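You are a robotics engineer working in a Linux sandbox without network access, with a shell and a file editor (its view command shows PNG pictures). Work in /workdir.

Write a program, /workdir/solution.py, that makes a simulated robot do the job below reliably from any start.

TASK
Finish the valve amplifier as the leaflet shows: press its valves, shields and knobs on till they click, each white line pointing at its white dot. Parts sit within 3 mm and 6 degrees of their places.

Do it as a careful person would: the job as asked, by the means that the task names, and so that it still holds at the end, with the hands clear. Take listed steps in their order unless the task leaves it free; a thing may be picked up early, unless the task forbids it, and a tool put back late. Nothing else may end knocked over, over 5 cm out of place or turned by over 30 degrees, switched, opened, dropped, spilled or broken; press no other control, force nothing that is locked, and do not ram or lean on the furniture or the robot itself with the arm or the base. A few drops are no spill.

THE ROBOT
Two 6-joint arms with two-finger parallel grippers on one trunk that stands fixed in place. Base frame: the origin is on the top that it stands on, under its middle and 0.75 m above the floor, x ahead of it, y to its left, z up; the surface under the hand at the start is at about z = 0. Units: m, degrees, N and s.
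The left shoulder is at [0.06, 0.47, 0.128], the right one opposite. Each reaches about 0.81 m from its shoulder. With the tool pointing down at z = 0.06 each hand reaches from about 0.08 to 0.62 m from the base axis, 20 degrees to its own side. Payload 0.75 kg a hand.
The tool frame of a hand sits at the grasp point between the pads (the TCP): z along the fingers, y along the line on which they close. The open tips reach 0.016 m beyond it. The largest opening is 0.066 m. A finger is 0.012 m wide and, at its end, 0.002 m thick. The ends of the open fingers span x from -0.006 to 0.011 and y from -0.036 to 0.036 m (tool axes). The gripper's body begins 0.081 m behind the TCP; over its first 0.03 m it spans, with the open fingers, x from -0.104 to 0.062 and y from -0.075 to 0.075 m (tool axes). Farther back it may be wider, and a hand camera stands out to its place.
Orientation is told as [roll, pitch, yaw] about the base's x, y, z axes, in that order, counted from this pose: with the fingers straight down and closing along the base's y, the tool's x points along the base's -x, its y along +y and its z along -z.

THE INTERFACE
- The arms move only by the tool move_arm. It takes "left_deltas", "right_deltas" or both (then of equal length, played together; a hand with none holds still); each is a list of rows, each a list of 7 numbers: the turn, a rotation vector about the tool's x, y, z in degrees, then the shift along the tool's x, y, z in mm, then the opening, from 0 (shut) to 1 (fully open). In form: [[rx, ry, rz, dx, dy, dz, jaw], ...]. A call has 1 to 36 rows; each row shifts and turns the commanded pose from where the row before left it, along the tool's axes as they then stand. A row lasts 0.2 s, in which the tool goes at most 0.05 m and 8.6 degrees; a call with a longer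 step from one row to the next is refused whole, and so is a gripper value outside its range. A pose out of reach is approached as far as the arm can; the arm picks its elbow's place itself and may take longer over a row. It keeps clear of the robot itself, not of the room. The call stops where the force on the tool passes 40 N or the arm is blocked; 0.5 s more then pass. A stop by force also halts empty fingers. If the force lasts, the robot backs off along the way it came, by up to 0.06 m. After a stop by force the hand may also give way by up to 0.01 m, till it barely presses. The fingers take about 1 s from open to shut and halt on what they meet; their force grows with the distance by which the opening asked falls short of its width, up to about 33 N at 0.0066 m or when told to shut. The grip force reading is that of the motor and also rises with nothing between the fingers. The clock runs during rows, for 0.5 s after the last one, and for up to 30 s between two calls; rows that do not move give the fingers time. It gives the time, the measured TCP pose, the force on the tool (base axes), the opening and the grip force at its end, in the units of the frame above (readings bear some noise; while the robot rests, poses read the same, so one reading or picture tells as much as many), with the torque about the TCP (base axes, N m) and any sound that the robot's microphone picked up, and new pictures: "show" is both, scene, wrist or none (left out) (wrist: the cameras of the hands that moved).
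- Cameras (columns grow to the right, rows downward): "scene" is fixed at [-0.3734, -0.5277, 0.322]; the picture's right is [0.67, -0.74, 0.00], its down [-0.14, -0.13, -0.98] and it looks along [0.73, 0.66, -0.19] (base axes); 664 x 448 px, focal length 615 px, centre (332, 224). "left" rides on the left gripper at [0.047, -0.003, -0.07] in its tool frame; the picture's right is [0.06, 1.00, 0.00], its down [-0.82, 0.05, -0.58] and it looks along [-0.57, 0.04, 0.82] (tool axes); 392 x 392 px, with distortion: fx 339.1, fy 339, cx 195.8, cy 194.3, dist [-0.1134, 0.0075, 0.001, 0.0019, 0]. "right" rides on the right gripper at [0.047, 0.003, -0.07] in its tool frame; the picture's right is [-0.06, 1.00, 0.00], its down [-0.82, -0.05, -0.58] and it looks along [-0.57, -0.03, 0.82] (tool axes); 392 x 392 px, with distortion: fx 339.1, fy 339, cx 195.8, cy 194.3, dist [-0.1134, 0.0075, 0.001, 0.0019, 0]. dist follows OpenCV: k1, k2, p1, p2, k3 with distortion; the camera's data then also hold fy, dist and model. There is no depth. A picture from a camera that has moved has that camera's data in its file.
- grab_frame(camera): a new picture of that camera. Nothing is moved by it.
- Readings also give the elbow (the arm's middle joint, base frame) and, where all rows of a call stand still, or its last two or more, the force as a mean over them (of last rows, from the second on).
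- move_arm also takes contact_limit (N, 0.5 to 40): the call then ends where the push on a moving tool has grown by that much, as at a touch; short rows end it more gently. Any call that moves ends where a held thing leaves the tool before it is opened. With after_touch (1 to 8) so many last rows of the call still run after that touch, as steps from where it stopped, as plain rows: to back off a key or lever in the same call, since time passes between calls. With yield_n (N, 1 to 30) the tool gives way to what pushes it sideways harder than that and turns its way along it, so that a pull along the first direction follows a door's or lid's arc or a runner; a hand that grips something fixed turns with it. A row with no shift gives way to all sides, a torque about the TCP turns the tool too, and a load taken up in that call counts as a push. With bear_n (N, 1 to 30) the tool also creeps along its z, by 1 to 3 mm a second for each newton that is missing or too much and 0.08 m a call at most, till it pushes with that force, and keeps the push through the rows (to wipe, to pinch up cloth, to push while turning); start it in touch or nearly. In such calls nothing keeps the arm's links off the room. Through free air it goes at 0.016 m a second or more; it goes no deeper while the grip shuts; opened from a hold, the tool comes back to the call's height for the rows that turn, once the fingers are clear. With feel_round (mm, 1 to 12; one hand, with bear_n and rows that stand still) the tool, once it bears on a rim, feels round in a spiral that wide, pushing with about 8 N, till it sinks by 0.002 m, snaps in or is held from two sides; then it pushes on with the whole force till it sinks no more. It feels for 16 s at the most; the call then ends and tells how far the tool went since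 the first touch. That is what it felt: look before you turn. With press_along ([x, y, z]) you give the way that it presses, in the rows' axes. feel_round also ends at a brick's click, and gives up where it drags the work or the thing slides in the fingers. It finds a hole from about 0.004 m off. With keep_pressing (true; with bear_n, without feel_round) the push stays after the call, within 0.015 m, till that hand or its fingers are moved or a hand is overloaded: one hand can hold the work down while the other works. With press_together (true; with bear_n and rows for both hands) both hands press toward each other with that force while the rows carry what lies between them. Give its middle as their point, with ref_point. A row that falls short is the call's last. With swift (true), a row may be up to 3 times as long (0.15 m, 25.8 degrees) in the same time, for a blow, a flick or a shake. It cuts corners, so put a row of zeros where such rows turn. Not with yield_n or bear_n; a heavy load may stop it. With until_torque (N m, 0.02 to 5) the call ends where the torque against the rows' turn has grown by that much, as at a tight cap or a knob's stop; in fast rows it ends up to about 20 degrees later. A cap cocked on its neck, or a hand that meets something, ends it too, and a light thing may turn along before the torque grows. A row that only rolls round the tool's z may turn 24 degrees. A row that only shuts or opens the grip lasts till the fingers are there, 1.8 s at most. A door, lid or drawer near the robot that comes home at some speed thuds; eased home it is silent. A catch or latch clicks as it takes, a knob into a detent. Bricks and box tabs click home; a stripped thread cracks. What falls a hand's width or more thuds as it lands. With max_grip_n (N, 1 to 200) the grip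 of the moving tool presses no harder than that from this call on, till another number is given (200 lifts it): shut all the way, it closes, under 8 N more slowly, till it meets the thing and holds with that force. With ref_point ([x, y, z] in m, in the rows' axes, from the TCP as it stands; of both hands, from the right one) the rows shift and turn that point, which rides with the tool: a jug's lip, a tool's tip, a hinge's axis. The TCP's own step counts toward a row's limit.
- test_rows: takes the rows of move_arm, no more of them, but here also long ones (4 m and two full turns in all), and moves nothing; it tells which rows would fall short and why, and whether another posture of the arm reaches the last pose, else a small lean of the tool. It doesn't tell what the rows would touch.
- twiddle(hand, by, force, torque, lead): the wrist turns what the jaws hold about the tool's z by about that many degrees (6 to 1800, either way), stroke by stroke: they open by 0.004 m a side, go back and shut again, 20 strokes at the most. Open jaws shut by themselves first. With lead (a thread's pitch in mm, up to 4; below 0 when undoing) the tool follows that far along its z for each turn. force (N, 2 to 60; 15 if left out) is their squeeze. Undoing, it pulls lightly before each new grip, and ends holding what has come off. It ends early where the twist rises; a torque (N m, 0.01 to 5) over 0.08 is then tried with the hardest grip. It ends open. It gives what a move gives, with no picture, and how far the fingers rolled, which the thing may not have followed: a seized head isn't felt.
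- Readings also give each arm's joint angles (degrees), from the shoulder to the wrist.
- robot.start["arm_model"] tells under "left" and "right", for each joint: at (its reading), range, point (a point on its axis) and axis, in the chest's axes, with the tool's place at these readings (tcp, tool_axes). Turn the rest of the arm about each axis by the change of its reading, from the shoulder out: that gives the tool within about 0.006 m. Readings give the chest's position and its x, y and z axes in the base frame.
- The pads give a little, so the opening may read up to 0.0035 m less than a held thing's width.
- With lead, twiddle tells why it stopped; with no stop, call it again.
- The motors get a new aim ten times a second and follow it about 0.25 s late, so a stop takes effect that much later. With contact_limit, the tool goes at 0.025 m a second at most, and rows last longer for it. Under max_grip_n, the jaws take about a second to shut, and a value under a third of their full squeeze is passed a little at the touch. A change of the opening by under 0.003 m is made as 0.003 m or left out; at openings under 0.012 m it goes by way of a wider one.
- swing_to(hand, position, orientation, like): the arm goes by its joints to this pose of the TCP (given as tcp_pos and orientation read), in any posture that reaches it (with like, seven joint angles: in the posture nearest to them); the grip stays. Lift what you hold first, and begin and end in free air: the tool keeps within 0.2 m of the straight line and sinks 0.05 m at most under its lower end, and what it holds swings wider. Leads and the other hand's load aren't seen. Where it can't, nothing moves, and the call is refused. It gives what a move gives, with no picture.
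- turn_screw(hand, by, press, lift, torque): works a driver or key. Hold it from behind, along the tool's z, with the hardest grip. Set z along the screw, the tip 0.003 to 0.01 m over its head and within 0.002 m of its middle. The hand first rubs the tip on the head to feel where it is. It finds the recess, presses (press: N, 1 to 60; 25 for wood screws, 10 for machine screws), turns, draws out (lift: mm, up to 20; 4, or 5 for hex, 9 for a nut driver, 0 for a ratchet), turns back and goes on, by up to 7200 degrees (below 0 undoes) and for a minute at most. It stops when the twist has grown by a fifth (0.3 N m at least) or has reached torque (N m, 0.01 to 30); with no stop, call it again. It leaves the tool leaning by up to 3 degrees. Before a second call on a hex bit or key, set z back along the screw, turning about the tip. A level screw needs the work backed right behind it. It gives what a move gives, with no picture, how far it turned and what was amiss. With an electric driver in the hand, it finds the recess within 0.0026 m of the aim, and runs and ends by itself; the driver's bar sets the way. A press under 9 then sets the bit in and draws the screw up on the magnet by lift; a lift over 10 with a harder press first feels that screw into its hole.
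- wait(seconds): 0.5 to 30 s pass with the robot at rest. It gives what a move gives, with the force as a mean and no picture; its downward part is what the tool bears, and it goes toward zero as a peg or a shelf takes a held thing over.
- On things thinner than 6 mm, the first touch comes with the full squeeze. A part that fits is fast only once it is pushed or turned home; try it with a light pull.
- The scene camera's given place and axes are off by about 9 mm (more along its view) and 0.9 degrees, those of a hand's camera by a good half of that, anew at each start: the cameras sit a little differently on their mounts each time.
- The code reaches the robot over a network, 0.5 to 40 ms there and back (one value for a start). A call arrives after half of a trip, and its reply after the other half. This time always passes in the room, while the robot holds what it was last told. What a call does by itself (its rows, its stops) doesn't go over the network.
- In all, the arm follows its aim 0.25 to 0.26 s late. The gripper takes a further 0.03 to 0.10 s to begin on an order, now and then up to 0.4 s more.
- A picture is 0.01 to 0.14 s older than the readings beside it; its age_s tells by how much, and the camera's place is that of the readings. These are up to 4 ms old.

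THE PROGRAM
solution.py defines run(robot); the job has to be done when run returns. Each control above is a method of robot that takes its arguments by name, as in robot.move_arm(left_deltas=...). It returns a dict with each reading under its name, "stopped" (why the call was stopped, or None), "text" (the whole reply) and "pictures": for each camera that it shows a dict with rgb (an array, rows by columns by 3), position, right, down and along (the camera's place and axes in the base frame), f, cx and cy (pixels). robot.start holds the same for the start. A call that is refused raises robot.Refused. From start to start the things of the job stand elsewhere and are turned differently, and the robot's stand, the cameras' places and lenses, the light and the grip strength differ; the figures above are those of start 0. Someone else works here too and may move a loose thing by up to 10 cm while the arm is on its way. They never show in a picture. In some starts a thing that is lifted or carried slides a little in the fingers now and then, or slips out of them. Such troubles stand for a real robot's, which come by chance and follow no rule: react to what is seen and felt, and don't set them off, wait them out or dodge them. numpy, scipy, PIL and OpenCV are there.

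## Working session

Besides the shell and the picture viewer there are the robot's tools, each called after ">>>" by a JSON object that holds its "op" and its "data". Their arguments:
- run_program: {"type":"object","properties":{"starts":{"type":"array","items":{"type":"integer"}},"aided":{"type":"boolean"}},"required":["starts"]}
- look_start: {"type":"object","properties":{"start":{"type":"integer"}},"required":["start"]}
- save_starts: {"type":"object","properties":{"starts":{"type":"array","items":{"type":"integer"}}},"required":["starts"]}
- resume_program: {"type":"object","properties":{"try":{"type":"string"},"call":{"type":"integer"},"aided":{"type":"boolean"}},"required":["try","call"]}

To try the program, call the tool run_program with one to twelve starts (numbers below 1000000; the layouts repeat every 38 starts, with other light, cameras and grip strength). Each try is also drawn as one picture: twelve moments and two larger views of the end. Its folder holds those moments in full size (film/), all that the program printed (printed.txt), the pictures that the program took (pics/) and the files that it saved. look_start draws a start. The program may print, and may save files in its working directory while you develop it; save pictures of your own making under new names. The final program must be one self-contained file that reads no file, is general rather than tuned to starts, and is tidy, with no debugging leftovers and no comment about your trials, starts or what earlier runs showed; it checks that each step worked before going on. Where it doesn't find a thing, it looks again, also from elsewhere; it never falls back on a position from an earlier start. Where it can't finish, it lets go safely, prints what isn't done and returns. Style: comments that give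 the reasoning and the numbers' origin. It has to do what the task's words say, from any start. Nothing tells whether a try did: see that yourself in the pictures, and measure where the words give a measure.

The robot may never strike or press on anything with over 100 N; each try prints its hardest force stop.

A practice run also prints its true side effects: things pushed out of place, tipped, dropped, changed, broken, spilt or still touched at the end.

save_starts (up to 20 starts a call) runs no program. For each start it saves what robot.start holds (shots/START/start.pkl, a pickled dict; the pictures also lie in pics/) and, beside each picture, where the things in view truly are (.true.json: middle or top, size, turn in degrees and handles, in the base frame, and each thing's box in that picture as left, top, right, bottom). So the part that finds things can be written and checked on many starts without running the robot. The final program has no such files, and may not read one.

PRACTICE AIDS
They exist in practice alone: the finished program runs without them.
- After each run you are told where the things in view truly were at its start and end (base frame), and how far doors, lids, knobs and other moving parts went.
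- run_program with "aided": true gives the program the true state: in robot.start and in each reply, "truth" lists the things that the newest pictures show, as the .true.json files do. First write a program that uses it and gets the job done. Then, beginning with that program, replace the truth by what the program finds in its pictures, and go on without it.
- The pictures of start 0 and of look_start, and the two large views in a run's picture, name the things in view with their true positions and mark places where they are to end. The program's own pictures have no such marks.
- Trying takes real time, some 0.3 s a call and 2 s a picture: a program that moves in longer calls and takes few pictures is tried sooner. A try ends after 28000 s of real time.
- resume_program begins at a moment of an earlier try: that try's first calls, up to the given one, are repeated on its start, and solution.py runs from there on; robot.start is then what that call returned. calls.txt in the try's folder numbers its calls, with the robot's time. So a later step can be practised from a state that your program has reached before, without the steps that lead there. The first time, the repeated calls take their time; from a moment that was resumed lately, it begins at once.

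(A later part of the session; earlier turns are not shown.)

```bash
cd /workdir; ls; cat mk.sh; wc -l src/*.py x_dev.py
```

```text
amp1.py
ba.py
cam.py
dat.py
e1.py
e10.py
e11.py
e12.py
e13.py
e14.py
e15.py
e16.py
e17.py
e18.py
e2.py
e3.py
e4.py
e5.py
e6.py
e7.py
e8.py
e9.py
ed.py
fits.pkl
flat0.pkl
flat1.pkl
fr.py
kfit.py
kfit2.py
kfit3.py
kin.py
lay.py
lg.py
lib0.py
lib1.py
mk.sh
mm.py
mont.py
o0.txt
o1.txt
o2.txt
off.py
parts0.pkl
parts1.pkl
pics
runs
sag.py
shots
show.py
side.py
solution.py
src
st.py
start0
t1.py
t10.py
t11.py
t12.py
t13.py
t14.py
t15.py
t16.py
t17.py
t18.py
t19.py
t2.py
t20.py
t21.py
t22.py
t23.py
t24.py
t3.py
t4.py
t5.py
t6.py
t7.py
t8.py
t9.py
tab.py
v
vv.pkl
x_common.py
x_dev.py
cat src/*.py x_dev.py > solution.py; python3 -c "import solution"
  291 src/a_base.py
  192 src/b_view.py
  194 src/c_world.py
  449 src/d_find.py
  199 src/e_plan.py
  447 src/f_job.py
   90 x_dev.py
 1862 total
```

```bash
cd /workdir; cat src/a_base.py
```

```text
from collections import namedtuple

import cv2
import numpy as np
from scipy.optimize import least_squares
from scipy.spatial.transform import Rotation

MM = 0.001
DEG = np.pi / 180
EX, EY, UP = np.eye(3)
SIDES = ("left", "right")


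# --------------------------------------------------------------------------- geometry

def unit(v):
    return v / (np.linalg.norm(v, axis=-1, keepdims=True) + 1e-12)


def turn(rotvec):
    """The rotation matrix of a rotation vector."""
    return cv2.Rodrigues(np.asarray(rotvec, float))[0]


def turns(axis, angles):
    """The rotation matrices about one axis for an array of angles."""
    cross, angles = np.cross(np.eye(3), axis), np.asarray(angles)[..., None, None]
    return np.eye(3) + np.sin(angles) * cross + (1 - np.cos(angles)) * (cross @ cross)


def turn_of(matrix):
    """The rotation vector of a rotation matrix."""
    return Rotation.from_matrix(matrix).as_rotvec()


def angle_between(a, b):
    return np.arccos(np.clip(unit(a) @ unit(b), -1, 1))


def heading(angle):
    return np.stack([np.cos(angle), np.sin(angle), 0.0 * angle], -1)


def wrapped(angle):
    return (angle + np.pi) % (2 * np.pi) - np.pi


def axes_from(z, x):
    """Axes with the given z, and with x as near to the given one as it can be."""
    z = unit(np.asarray(z, float))
    x = x - z * (x @ z)
    if np.linalg.norm(x) < 1e-6:
        x = np.cross(z, [0.48, 0.6, 0.64])
    x = unit(x)
    return np.column_stack([x, np.cross(z, x), z])


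class Pose:
    """A rigid placement, or an array of them. pose @ pose chains two, pose @ points places points."""

    def __init__(self, R=np.eye(3), p=(0, 0, 0)):
        self.R, self.p = R, np.array(p, float)

    def __matmul__(self, other):
        if isinstance(other, Pose):
            return Pose(self.R @ other.R, (self.R @ other.p[..., None])[..., 0] + self.p)
        return np.asarray(other) @ self.R.T + self.p

    def __getitem__(self, index):
        return Pose(self.R[index], self.p[index])

    def inv(self):
        return Pose(self.R.T, -self.R.T @ self.p)

    def local(self, points):
        return (points - self.p) @ self.R

    def shifted(self, by):
        return Pose(self.R, self.p + by)

    def nudged(self, step):
        """Turned about its own origin by step[:3] and shifted by step[3:], along the outer axes."""
        return Pose(turn(step[:3]) @ self.R, self.p + step[3:])

    def toward(self, other, share):
        return self.nudged(share * np.r_[turn_of(other.R @ self.R.T), other.p - self.p])

    def gap(self, other):
        """The distance and the angle to another pose."""
        return np.linalg.norm(self.p - other.p), np.linalg.norm(turn_of(self.R.T @ other.R))


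def flat_pose(x, y, yaw, z=0.0):
    return Pose(turn(UP * yaw), (x, y, z))


def yaw_of(pose):
    return np.arctan2(pose.R[1, 0], pose.R[0, 0])


# --------------------------------------------------------------------------- the arms

# Link lengths as robot.start["arm_model"] gives them.
UPPER_ARM = np.array([0.05955, 0, 0.3])
FOREARM, HAND = 0.3, 0.2
WRIST_TO_TOOL = np.array([[0, 0, 1], [0, 1, 0], [-1, 0, 0.0]])
# The joints' ranges less a margin. Past 76 degrees the waist meets the trunk; the wrist is kept
# bent one way, clear of its singular posture.
JOINT_RANGE = np.array([[-60, 74], [-95, 67], [16, 172], [-165, 165], [14, 122], [-169, 169]]) * DEG
PARKED = np.array([0, -30, 100, 0, 105, 0]) * DEG
# How far each joint trails its command through friction, measured by coming at a pose from both sides.
JOINT_LAG = np.array([0.1, 0.55, 0.4, 0.15, 0.15, 0.1]) * DEG
# How far each joint gives under the arm's own weight, for each metre of level lever to the TCP.
JOINT_SAG = np.array([0, 1.87, 1.35, 2.15, 1.39, 0]) * DEG
JOINT_STIFFNESS = np.array([60, 265, 227, 78, 50, 10])
FULL_OPENING = 66 * MM
NO_ERRORS = np.zeros(17)


class Arm:
    """Kinematics of one arm. Joint angles are always those that the motors read; `errors` holds what
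    calibration found between these and the truth: 6 joint offsets, the shoulder's shift (3) and tilt (2),
    and the turn (3) and shift (3) of the camera on its mount."""

    def __init__(self, side, start):
        self.side = side
        self.shoulder = np.add(start["chest position"], start["arm_model"][side]["point"][1])
        self.signs = np.array([-1, 1, 1, -1, 1, -1]) if side == "left" else np.ones(6)
        self.errors = NO_ERRORS
        self.opening, self.command, self.trim = FULL_OPENING, None, np.zeros(6)
        self.nominal_mount = read_tool(start, side).inv() @ read_camera(start["pictures"][side])

    def links(self, q, errors):
        """Elbow, wrist and tool pose."""
        a = (q + errors[:6]) * self.signs
        upper = turn([*errors[9:11], 0]) @ turn(UP * a[0]) @ turn(EY * a[1])
        fore = upper @ turn(EY * (a[2] - np.pi / 2))
        R = fore @ turn(EX * a[3]) @ turn(EY * a[4]) @ turn(EX * a[5]) @ WRIST_TO_TOOL
        elbow = self.shoulder + errors[6:9] + upper @ UPPER_ARM
        wrist = elbow + fore[:, 0] * FOREARM
        return elbow, wrist, Pose(R, wrist + R[:, 2] * HAND)

    def tool(self, q):
        return self.links(q, self.errors)[2]

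    def tool_as_read(self, q):
        return self.links(q, NO_ERRORS)[2]

    def jacobian(self, q):
        """How the TCP shifts (first three rows) and turns with each joint."""
        moved = [self.tool_as_read(q + 1e-4 * joint) for joint in np.eye(6)]
        here = self.tool_as_read(q)
        return np.array([np.r_[pose.p - here.p, turn_of(pose.R @ here.R.T)] for pose in moved]).T / 1e-4

    def sag(self, q):
        return JOINT_SAG * self.jacobian(q)[2]

    def wind_up(self, q, push):
        """How far the command has to lie beyond the joints for the tool to exert a force and torque."""
        return push @ self.jacobian(q) / JOINT_STIFFNESS

    def mount(self, errors=None):
        """The camera's pose in the tool frame."""
        return self.nominal_mount.nudged((self.errors if errors is None else errors)[11:])

    def solve(self, pose, errors=None):
        """The joint angles for a tool pose, or for an array of them."""
        errors = self.errors if errors is None else errors
        pose = Pose(turn([*errors[9:11], 0]), self.shoulder + errors[6:9]).inv() @ pose
        x, y, z = np.moveaxis(pose.p - HAND * pose.R[..., 2], -1, 0)
        out, upper = np.hypot(x, y), np.linalg.norm(UPPER_ARM)
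        span, crank = np.hypot(out, z), np.arctan2(UPPER_ARM[0], UPPER_ARM[2])
        rise = np.arccos(np.clip((upper ** 2 + span ** 2 - FOREARM ** 2) / (2 * upper * span), -1, 1))
        bend = np.arccos(np.clip((span ** 2 - upper ** 2 - FOREARM ** 2) / (2 * upper * FOREARM), -1, 1))
        waist, lean, elbow = np.arctan2(y, x), np.arctan2(out, z) - rise - crank, bend + crank
        W = turns(-EY, lean + elbow - np.pi / 2) @ turns(-UP, waist) @ pose.R @ WRIST_TO_TOOL.T
        a = [waist, lean, elbow, np.arctan2(W[..., 1, 0], -W[..., 2, 0]), np.arccos(np.clip(W[..., 0, 0], -1, 1)),
             np.arctan2(W[..., 0, 1], W[..., 0, 2])]
        return wrapped(np.stack(a, -1) * self.signs - errors[:6])

    def reach(self, pose, spare=0.0):
        """The joint angles for a true tool pose, or None if they are not within range by `spare`."""
        q = self.solve(pose)
        return q if range_left(q) > spare else None


def range_left(q):
    return np.minimum(q - JOINT_RANGE[:, 0], JOINT_RANGE[:, 1] - q).min(-1)


def read_tool(reply, side):
    turned = Rotation.from_euler("xyz", reply[side + "_orientation"], degrees=True).as_matrix()
    return Pose(turned @ np.diag([-1.0, 1, -1]), reply[side + "_tcp_pos"])


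def read_camera(picture):
    return Pose(axes_from(picture["along"], np.asarray(picture["right"])), picture["position"])


class Driver:
    """Sends moves to the robot and keeps its latest readings. Rows count from the commanded pose, which
    the robot doesn't report, so that is tracked here."""

    def __init__(self, robot):
        self.robot, self.reply = robot, robot.start
        self.arms = {side: Arm(side, robot.start) for side in SIDES}
        self.heard = ""
        for arm in self.arms.values():
            self.guess_command(arm, np.zeros(6))

    def joints(self, arm):
        """The TCP reading is finer than the joint readings, so it is used wherever both agree."""
        coarse = np.delete(self.reply[arm.side + "_joint angles"], 2) * DEG
        change = wrapped(arm.solve(read_tool(self.reply, arm.side), NO_ERRORS) - coarse)
        return coarse + change if np.abs(change).max() < 1 * DEG else coarse

    def tool(self, arm):
        return arm.tool(self.joints(arm))

    def width(self, arm):
        return self.reply[arm.side + "_width"]

    def load(self, arm):
        """The force and torque that the surroundings put on the tool."""
        force = self.reply.get(arm.side + "_mean force", self.reply[arm.side + "_ft_force"])
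        return np.r_[force, self.reply[arm.side + "_ft_torque"]]

    def guess_command(self, arm, load):
        q = self.joints(arm)
        arm.command = arm.tool_as_read(q + arm.sag(q) + arm.wind_up(q, -load))

    def send(self, arm, rows, **options):
        """Plays rows of (turn, shift); False if the robot stopped on the way."""
        for first in range(0, len(rows), 36):
            batch = np.array(rows[first:first + 36])
            deltas = np.c_[batch, np.full(len(batch), arm.opening / FULL_OPENING)].tolist()
            self.reply = self.robot.move_arm(**{arm.side + "_deltas": deltas}, **options)
            self.heard += str(self.reply.get("heard", ""))
            for row in batch:
                arm.command = arm.command @ Pose(turn(row[:3] * DEG), row[3:] * MM)
            if self.reply["stopped"] or "out of reach" in self.reply["text"]:
                self.guess_command(arm, self.load(arm))
                return False
        return True

    def play(self, arm, aims, **options):
        """Commands a list of joint angles as they are, one row each where that is not too long."""
        rows = []
        poses = [arm.command] + [arm.tool_as_read(aim) for aim in aims]
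        for a, b in zip(poses, poses[1:]):
            distance, angle = a.gap(b)
            count = int(max(distance / (48 * MM), angle / (8.4 * DEG))) + 1
            for k in range(count):
                step = a.toward(b, k / count).inv() @ a.toward(b, (k + 1) / count)
                rows.append(np.r_[turn_of(step.R) / DEG, step.p / MM])
        return self.send(arm, rows, **options)

    def follow(self, arm, path, stride=40 * MM, **options):
        """Moves through a list of joint angles. Each joint is led by its friction lag while it moves;
        the lead is taken back at the end, or the joint would creep on while the robot rests."""
        q = self.joints(arm)
        aims, lead = [], np.zeros(6)
        for goal in path:
            way = goal - q
            lead = np.clip(lead + 3 * way, -JOINT_LAG, JOINT_LAG)
            distance = np.linalg.norm(arm.tool(goal).p - arm.tool(q).p)
            count = int(max(distance / stride, np.abs(way).max() / (8 * DEG))) + 1
            aims += [q + way * k / count + lead for k in range(1, count + 1)]
            q = goal
            # What settling has taught holds only nearby.
            arm.trim = arm.trim * np.exp(-distance / 0.15)
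        return self.play(arm, [aim + arm.sag(aim) + arm.trim for aim in aims + [aims[-1]] * 2 + [q]], **options)

    def settle(self, arm, pose, within=0.6 * MM, tries=5):
        """Corrects the small rest by which the soft joints miss a pose."""
        q = arm.solve(pose)
        for _ in range(tries):
            distance, angle = self.tool(arm).gap(pose)
            if distance + 0.05 * angle < within or not self.follow(arm, [q]):
                break
            arm.trim = np.clip(arm.trim + 0.3 * (q - self.joints(arm)), -0.3 * DEG, 0.3 * DEG)
        return self.tool(arm).gap(pose)[0]

    def set_opening(self, arm, opening, **options):
        arm.opening = float(np.clip(opening, 0, FULL_OPENING))
        self.send(arm, np.zeros((2, 6)), **options)

    def look(self, arm):
        """A still row lets the arm come to rest and gives a picture together with its readings."""
        self.send(arm, np.zeros((1, 6)), show="wrist")
        return View(arm, self.joints(arm), self.reply["pictures"][arm.side], self.width(arm))
```

```bash
cd /workdir; cat src/b_view.py src/c_world.py
```

```text
# --------------------------------------------------------------------------- pictures

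class View:
    """A hand camera's picture with the pose that it was taken from."""

    def __init__(self, arm, q, picture, width):
        self.arm, self.q, self.width = arm, q, width
        self.rgb = np.asarray(picture["rgb"], np.uint8)
        self.size = np.array(self.rgb.shape[1::-1])
        self.focal = np.array([picture["f"], picture.get("fy", picture["f"])])
        self.centre = np.array([picture["cx"], picture["cy"]])
        self.dist = np.asarray(picture.get("dist", np.zeros(5)), float)
        self.place()

    def place(self):
        self.tool = self.arm.tool(self.q)
        self.camera = self.tool @ self.arm.mount()

    def project(self, points, camera=None):
        """Pixels of points; those behind the camera or far outside its field get (-99, -99)."""
        P = (camera or self.camera).local(points)
        depth = np.maximum(P[..., 2], 1e-4)
        x, y = P[..., 0] / depth, P[..., 1] / depth
        k1, k2, p1, p2, k3 = self.dist
        r2 = x * x + y * y
        radial = 1 + r2 * (k1 + r2 * (k2 + r2 * k3))
        uv = np.stack([x * radial + 2 * p1 * x * y + p2 * (r2 + 2 * x * x),
                       y * radial + 2 * p2 * x * y + p1 * (r2 + 2 * y * y)], -1)
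        return np.where((r2 < 1.5)[..., None], uv * self.focal + self.centre, -99.0)

    def inside(self, uv, border=2):
        return np.all((uv >= border) & (uv <= self.size - 1 - border), axis=-1)

    def pixel_size(self, point):
        return max(self.camera.local(point)[2], 0.03) / self.focal[0]


def sample(image, uv):
    """Bilinear values of an image at pixels of any array shape; zero outside it."""
    flat = uv.reshape(-1, 2).astype(np.float32)
    grid = np.zeros((len(flat) // 1024 + 1, 1024, 2), np.float32)
    grid.reshape(-1, 2)[:len(flat)] = flat
    values = cv2.remap(image, grid, None, cv2.INTER_LINEAR)
    return values.reshape(-1, *image.shape[2:])[:len(flat)].reshape(uv.shape[:-1] + image.shape[2:])


def square(count, step):
    """A centred square grid of points in the plane z = 0."""
    line = (np.arange(count) - (count - 1) / 2) * step
    return np.stack([*np.meshgrid(line, line), np.zeros((count, count))], -1)


def vertex(before, at, after):
    """Where the parabola through three equally spaced values peaks, from the middle one."""
    return np.clip((before - after) / np.minimum(2 * (before - 2 * at + after), -1e-9), -1, 1)


def aimed(arm, eye, target, roll):
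    """The tool pose that puts the camera at `eye`, facing `target`, its picture's right toward `roll`."""
    along = unit(target - eye)
    down = unit(np.cross(along, heading(roll)))
    return Pose(np.stack([np.cross(down, along), down, along], -1), eye) @ arm.mount().inv()


# --------------------------------------------------------------------------- the amplifier

# The amplifier's frame lies on the table under its middle: x along the sockets, from GAIN to VOLUME,
# y toward the transformers. Its measures were triangulated from hand camera pictures.
DECK, SOCKET_TOP = 50.7 * MM, 64.5 * MM
SOCKETS = np.array([[-75, -2], [-25, -2], [26, -2], [75, -2]]) * MM
SHAFTS = np.array([[-62, -60], [0, -60], [62, -60]]) * MM
SOCKET_DOT, SHAFT_DOT = heading(-90 * DEG), heading(-135 * DEG)
PATCH_STEP = 0.4 * MM


def drawn(half, shape):
    """A smooth-edged template of a shape(x, y), given in mm."""
    count = int(2 * half * MM / PATCH_STEP)
    x, y, _ = np.moveaxis(square(4 * count, PATCH_STEP / 4) / MM, -1, 0)
    return cv2.resize(shape(x, y).astype(np.float32), (count, count), interpolation=cv2.INTER_AREA)


def socket_face(x, y):
    face = (np.hypot(x, y) < 15.5) & (np.hypot(x, y) > 4.2) & ~((np.abs(x) < 1.3) & (np.abs(y + 2.8) < 2.8))
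    for pin in (np.arange(8) + 0.5) * 45 * DEG:
        face &= np.hypot(x - 8.7 * np.sin(pin), y - 8.7 * np.cos(pin)) > 1.4
    return face


def deck_marks():
    """(place, template) of the 4 socket faces, the 7 white dots and the 30 dial ticks."""
    dot = drawn(4.8, lambda x, y: np.hypot(x, y) < 3)
    marks = [(np.r_[xy, SOCKET_TOP], drawn(11.2, socket_face)) for xy in SOCKETS]
    marks += [(np.r_[xy, DECK] + 24 * MM * SOCKET_DOT, dot) for xy in SOCKETS]
    marks += [(np.r_[xy, DECK] + 18 * MM * SHAFT_DOT, dot) for xy in SHAFTS]
    for angle in np.arange(-45, 199, 27) * DEG:
        c, s, _ = heading(angle)
        tick = drawn(3.6, lambda x, y: (np.abs(x * c + y * s) < 2) & (np.abs(y * c - x * s) < 0.5))
        marks += [(np.r_[xy, DECK] + 16.26 * MM * heading(angle), tick) for xy in SHAFTS]
    return marks


MARKS = deck_marks()


def match_marks(view, amp, marks, reach):
    """Looks for deck marks within `reach` of where they should be. Gives their places and pixels.
    Correlation is normalised, so that glare on the deck does no harm."""
    red = np.float32(view.rgb[..., 0])
    places, pixels = [], []
    for place, template in marks:
        if not view.inside(view.project(amp @ place), 5):
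            continue
        grid = square(len(template) + 2 * int(reach / PATCH_STEP), PATCH_STEP)
        patch = sample(red, view.project(amp @ (place + grid)).clip(0, view.size - 1))
        blur = 0.9 * view.pixel_size(amp @ place) / PATCH_STEP
        template = cv2.GaussianBlur(template, (0, 0), blur, borderType=cv2.BORDER_REPLICATE)
        score = cv2.matchTemplate(patch, template, cv2.TM_CCOEFF_NORMED)
        row, column = np.unravel_index(score.argmax(), score.shape)
        if score.max() > 0.7 and 0 < min(row, column) and max(row, column) < len(score) - 1:
            peak = np.array([column + vertex(*score[row, column - 1:column + 2]),
                             row + vertex(*score[row - 1:row + 2, column])])
            places.append(place)
            pixels.append(view.project(amp @ (place + np.r_[(peak - (len(score) - 1) / 2) * PATCH_STEP, 0])))
    return np.reshape(places, (-1, 3)), np.reshape(pixels, (-1, 2))


def track_amp(view, amp, doubt):
    """Refines the amplifier's pose in one view, from coarse marks to fine ones. `doubt` is how far the
    given pose may be off. Gives the pose, and the marks that agree with it."""
    step = np.zeros(6)
    spread = np.repeat([doubt / 0.25, doubt], 3)
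    stages = [(22 * MM, MARKS[:4], 6), (8 * MM, MARKS[:11], 2), (3 * MM, MARKS, 0.7), (1.6 * MM, MARKS, 0.4)]
    for reach, marks, noise in stages:
        if reach > 3 * doubt and reach > 3 * MM:
            continue
        places, pixels = match_marks(view, amp.nudged(step), marks, reach)
        if len(places):
            step = least_squares(lambda s: np.r_[(view.project(amp.nudged(s) @ places) - pixels).ravel() / noise,
                                                 s / spread], step, loss="cauchy", x_scale=0.01).x
    amp = amp.nudged(step)
    good = np.linalg.norm(view.project(amp @ places) - pixels, axis=1) < 1.2
    return amp, places[good], pixels[good]


def search_amp(view):
    """Finds the amplifier anywhere in a view, by its row of four pale sockets on blue."""
    step, middle = 2 * MM, np.array([0.3, 0.05, SOCKET_TOP])
    uv = view.project(middle + square(320, step))
    pale = np.log(sample(view.rgb, uv)[..., 0] + 20.0)
    guesses = []
    grid = square(100, step)
    for yaw in np.arange(0, 360, 4) * DEG:
        x, y, _ = np.moveaxis(grid @ turn(UP * yaw), -1, 0)
        discs = np.min([np.hypot(x - sx, y - sy) for sx, sy in SOCKETS], axis=0) < 15.5 * MM
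        around = (np.abs(x) < 98 * MM) & (np.abs(y) < 24 * MM) & ~discs
        score = cv2.filter2D(pale, -1, (discs / discs.sum() - around / around.sum()).astype(np.float32))
        row, column = np.unravel_index(score.argmax(), score.shape)
        guesses.append((score.max(), *(middle[:2] + (np.array([column, row]) - 159.5) * step), yaw))
    found = [track_amp(view, flat_pose(*guess[1:]), 10 * MM) for guess in sorted(guesses, reverse=True)[:6]]
    amp, places, _ = max(found, key=lambda result: len(result[1]))
    return amp if len(places) >= 14 else None


def calibrate(arms, amp, sightings):
    """Fits the arms' errors and the amplifier's place to sightings (view, amplifier's pose as the camera
    saw it). Gives the amplifier's pose and each sighting's miss."""
    # Expected sizes of the errors, from the robot's description.
    spread = np.repeat([2 * DEG, 4 * MM, 1.5 * MM, 0.3 * DEG, 0.5 * DEG, 5 * MM], [6, 2, 1, 2, 3, 3])

    def misses(x):
        errors, wanted, out = dict(zip(arms, x[3:].reshape(len(arms), -1))), flat_pose(*x[:3]), []
        for view, seen in sightings:
            mine = errors[view.arm]
            got = view.arm.links(view.q, mine)[2] @ view.arm.mount(mine) @ seen
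            # A turn counts as the shift that it makes at 0.2 m, about the distance of view.
            out.append(np.r_[turn_of(got.R @ wanted.R.T) * 0.2, got @ (UP * DECK) - wanted @ (UP * DECK)])
        return np.array(out)

    def cost(x):
        miss = misses(x).ravel() / (0.3 * MM)
        return np.r_[miss / (1 + (miss / 2) ** 2) ** 0.25, (x[3:].reshape(len(arms), -1) / spread).ravel()]

    first = np.r_[amp.p[:2], yaw_of(amp), np.ravel([arm.errors for arm in arms])]
    x = least_squares(cost, first, x_scale=0.01, ftol=1e-3).x
    for arm, errors in zip(arms, x[3:].reshape(len(arms), -1)):
        arm.errors = errors
    for view, _ in sightings:
        view.place()
    return flat_pose(*x[:3]), np.linalg.norm(misses(x), axis=1)


# --------------------------------------------------------------------------- the things on the table

def outside_by(*excess):
    """The signed distance to a box, from how far a point exceeds it along each axis."""
    return np.sqrt(sum(np.maximum(over, 0) ** 2 for over in excess)) + np.minimum(np.max(excess, 0), 0)


class Box:
    """A box between two corners, given in mm in some frame."""

    def __init__(self, frame, low, high):
        self.pose, self.half = frame @ Pose(p=np.add(low, high) / 2 * MM), np.subtract(high, low) / 2 * MM

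    def distance(self, points):
        return outside_by(*np.moveaxis(np.abs(self.pose.local(points)) - self.half, -1, 0))

    def depth(self, origin, rays):
        """How far along each ray the box is met; infinite where it is missed."""
        ends = [(side * self.half - self.pose.local(origin)) / (rays @ self.pose.R + 1e-12) for side in (-1, 1)]
        near, far = np.minimum(*ends).max(-1), np.maximum(*ends).min(-1)
        return np.where((near < far) & (near > 0), near, np.inf)


class Stack:
    """Cylinders (from height, to height, radius), given in mm, round the z axis of some frame."""

    def __init__(self, frame, cylinders):
        self.pose, self.cylinders = frame, np.array(cylinders) * MM

    def distance(self, points):
        x, y, z = np.moveaxis(self.pose.local(points), -1, 0)
        out = np.sqrt(x * x + y * y)
        return np.min([outside_by(out - r, np.maximum(low - z, z - high)) for low, high, r in self.cylinders], axis=0)


class Scene:
    """What is known to stand on the table. Until the survey has shown better, everything low and
    everything far ahead counts as taken."""

    def __init__(self, arms):
        self.robot = [Stack(Pose(), [(0, 600, 80)])]
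        self.robot += [Stack(flat_pose(*arm.shoulder[:2], 0), [(0, 20, 105), (0, 160, 65)]) for arm in arms]
        self.clutter = [Box(Pose(), (-900, -900, 0), (900, 900, 125)), Box(Pose(), (460, -900, 0), (900, 900, 300))]
        self.amp = self.valve_board = self.knob_board = self.leaflet = None
        self.parts = []

    def boxes(self):
        """The amplifier's case and transformers, and the two boards."""
        boxes = []
        if self.amp:
            boxes += [Box(self.amp, (-100, -90, 0), (100, 90, 50))]
            boxes += [Box(self.amp, (x - 5.5, -92, 0), (x + 5.5, 92, 52)) for x in (-105.5, 105.5)]
            boxes += [Box(self.amp, (x - 33, 42, 0), (x + 33, 83, 102)) for x in (-52, 52)]
        if self.valve_board:
            boxes += [Box(self.valve_board, (-62.5, -72.5, 0), (62.5, 72.5, 8)),
                      Box(self.valve_board, (-56, -65.5, 0), (56, 65.5, 23))]
        if self.knob_board:
            boxes += [Box(self.knob_board, (-65, -80, 0), (65, 80, 8))]
        if self.leaflet:
            boxes += [Box(self.leaflet @ Pose(turn(EX * -30 * DEG), (0, -98 * MM, 0)), (-210, 0, 0), (210, 150, 306))]
        return boxes

    def missing(self):
        return [kind for kind in (*VALVES, SHIELD, KNOB) if sum(part.kind is kind for part in self.parts) < kind.wanted]

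    def loose(self, kind):
        return [part for part in self.parts if part.kind is kind and not part.fitted]

    def fence(self):
        """Beyond the surveyed part of the table, other things count as standing everywhere."""
        self.clutter = [Box(Pose(), (640, -900, 0), (900, 900, 900))]
        for sign in (1, -1):
            edge = max([sign * self.amp.p[1] + 0.46] + [sign * part.pose.p[1] + 0.07 for part in self.parts]) / MM
            near, far = sorted([sign * edge, sign * 1000])
            self.clutter += [Box(Pose(), (-900, near, 0), (900, far, 80)), Box(Pose(), (430, near, 0), (900, far, 300))]

    def solids(self, without=None):
        return self.robot + self.clutter + self.boxes() + [part.solid() for part in self.parts if part is not without]


def room(solids, points, ample=60 * MM):
    """The distance of each point from the table and from the nearest solid, true up to what is ample."""
    middle = points.reshape(-1, 3).mean(0)
    reach = np.linalg.norm(points - middle, axis=-1).max() + ample
    least = points[..., 2]
    for solid in solids:
        if solid.distance(middle) < reach:
            least = np.minimum(least, solid.distance(points))
    return least


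# --------------------------------------------------------------------------- keeping clear

# A finger's cross-section as the other hand's camera shows it, in mm and tool axes: z, least and
# greatest x, and how far its inner and outer faces lie outside half the opening.
FINGER = np.array([(-70, -21, 19, 6.5, 28), (-48, -28, 28, 5, 28), (-38, -25, 21, 4.5, 26.5),
                   (-20, -18, 16, 3, 18.5), (0, -9, 12, 1, 9), (16, -3, 8, 0, 2.5)]) * MM
# Balls (x, y, z, radius) round the rail, the two cameras and the wrist.
HAND_BALLS = np.array([(x, y, -87, 20) for x in (-10, 12) for y in range(-60, 61, 20)]
                      + [(47, 0, -80, 16), (-48, 0, -116, 30), (-74, 0, -118, 32), (-98, 0, -112, 32),
                         (-8, 0, -128, 42), (-8, 0, -164, 46), (-8, 0, -200, 46)]) * MM
LINK_RADIUS = 42 * MM
TRANSIT_ROOM = 15 * MM


def finger_skin():
    """Points on the finger that lies toward +y, at no opening; denser toward the tip."""
    points = []
    for z in np.array([16, 13, 9, 4, -2, -9, -17, -26, -37, -48, -60]) * MM:
        least, most, inner, outer = (np.interp(z, FINGER[:, 0], column) for column in FINGER[:, 1:].T)
        points += [(x, y, z) for x in np.linspace(least, most, 3 + int((most - least) / (11 * MM)))
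                   for y in (inner, outer)]
        points += [(x, (inner + outer) / 2, z) for x in (least, most) if z < 0]
    return np.array(points)


FINGER_SKIN = finger_skin()


def fingers(opening):
    one = FINGER_SKIN + EY * opening / 2
    return np.vstack([one, one * [1, -1, 1]])


def hand_balls(opening, load=np.zeros((0, 4))):
    """The whole hand with its load as balls in the tool frame; the fingers' have no radius."""
    return np.vstack([np.c_[fingers(opening), np.zeros(2 * len(FINGER_SKIN))], HAND_BALLS, load])


def along(a, b, count):
    return a + np.linspace(0, 1, count)[:, None] * (b - a)


def arm_room(solids, arm, q, balls):
    """The least room that the hand and forearm have in a posture, also from the arm's own links."""
    elbow, wrist, tool = arm.links(q, arm.errors)
    links = np.vstack([along(arm.shoulder, elbow, 7), along(elbow, wrist, 7)[1:]])
    front = tool @ HAND_BALLS[:-3, :3]
    own = np.linalg.norm(front[:, None] - links[:-1], axis=-1).min(1) - HAND_BALLS[:-3, 3] - 0.6 * LINK_RADIUS
    points, radii = np.vstack([tool @ balls[:, :3], links[6:]]), np.r_[balls[:, 3], [LINK_RADIUS] * 7]
    return min((room(solids, points) - radii).min(), own.min())


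def arm_solids(arm, q):
    """An arm as the other one has to avoid it."""
    elbow, wrist, tool = arm.links(q, arm.errors)
    links = [Stack(Pose(axes_from(b - a, EX), a), [(-45, 345, 45)]) for a, b in ((arm.shoulder, elbow), (elbow, wrist))]
    return links + [Box(tool, (-45, -62, -80), (65, 62, 18)), Box(tool, (-130, -80, -245), (65, 80, -65))]


def find_route(solids, arm, start, goal, balls, rng):
    """Postures that lead from one to another in free air: straight if that is clear, else by way of
    raised ones. None if there is no such way."""
    ends = [arm_room(solids, arm, q, balls) for q in (start, goal)]
    tips = [arm.tool(q).p for q in (start, goal)]

    def clear(a, b):
        for q in along(a, b, 2 + int(np.abs(b - a).max() / (3 * DEG)))[1:]:
            # Near an end that is itself close to something, the room needed grows with the distance gone.
            gone = np.linalg.norm(arm.tool(q).p - tips, axis=1)
            if arm_room(solids, arm, q, balls) < min(TRANSIT_ROOM, *(ends + 0.1 * gone - 2 * MM)):
                return False
        return True

    def raised(q, spread):
        pose = arm.tool(q).nudged(np.r_[rng.normal(0, 8 * spread, 3), rng.normal([0, 0, 2 * spread], spread)])
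        return arm.solve(pose)

    if clear(start, goal):
        return [goal]
    for attempt in range(300):
        spread = 15 * MM + 0.15 * MM * attempt
        vias = [raised(q, spread) for q in ([(start + goal) / 2], [start, goal], [start], [goal])[attempt % 4]]
        if all(arm.reach(arm.tool(q)) is not None for q in vias):
            if all(clear(a, b) for a, b in zip([start] + vias, vias + [goal])):
                return vias + [goal]
    return None


def viewpoints(solids, arm, start, target, distances, slants, merit, rng):
    """Yields postures that show a target from the given range of distances and of angles off the
    vertical, best first by merit(directions to the eye, postures) less the joints' travel."""
    slant = rng.uniform(*slants, (2500, 1)) * DEG
    directions = np.sin(slant) * heading(rng.uniform(0, 7, len(slant))) + np.cos(slant) * UP
    eyes = target + directions * rng.uniform(*distances, slant.shape)
    postures = arm.solve(aimed(arm, eyes, target, rng.uniform(0, 7, len(slant))))
    usable = (range_left(postures) > 3 * DEG) & (np.abs(postures[:, 3]) < 115 * DEG)
    postures, directions = postures[usable], directions[usable]
    balls = hand_balls(FULL_OPENING)
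    for q in postures[np.argsort(0.06 * np.abs(postures - start).max(1) - merit(directions, postures))]:
        if arm_room(solids, arm, q, balls) > TRANSIT_ROOM:
            yield q
```

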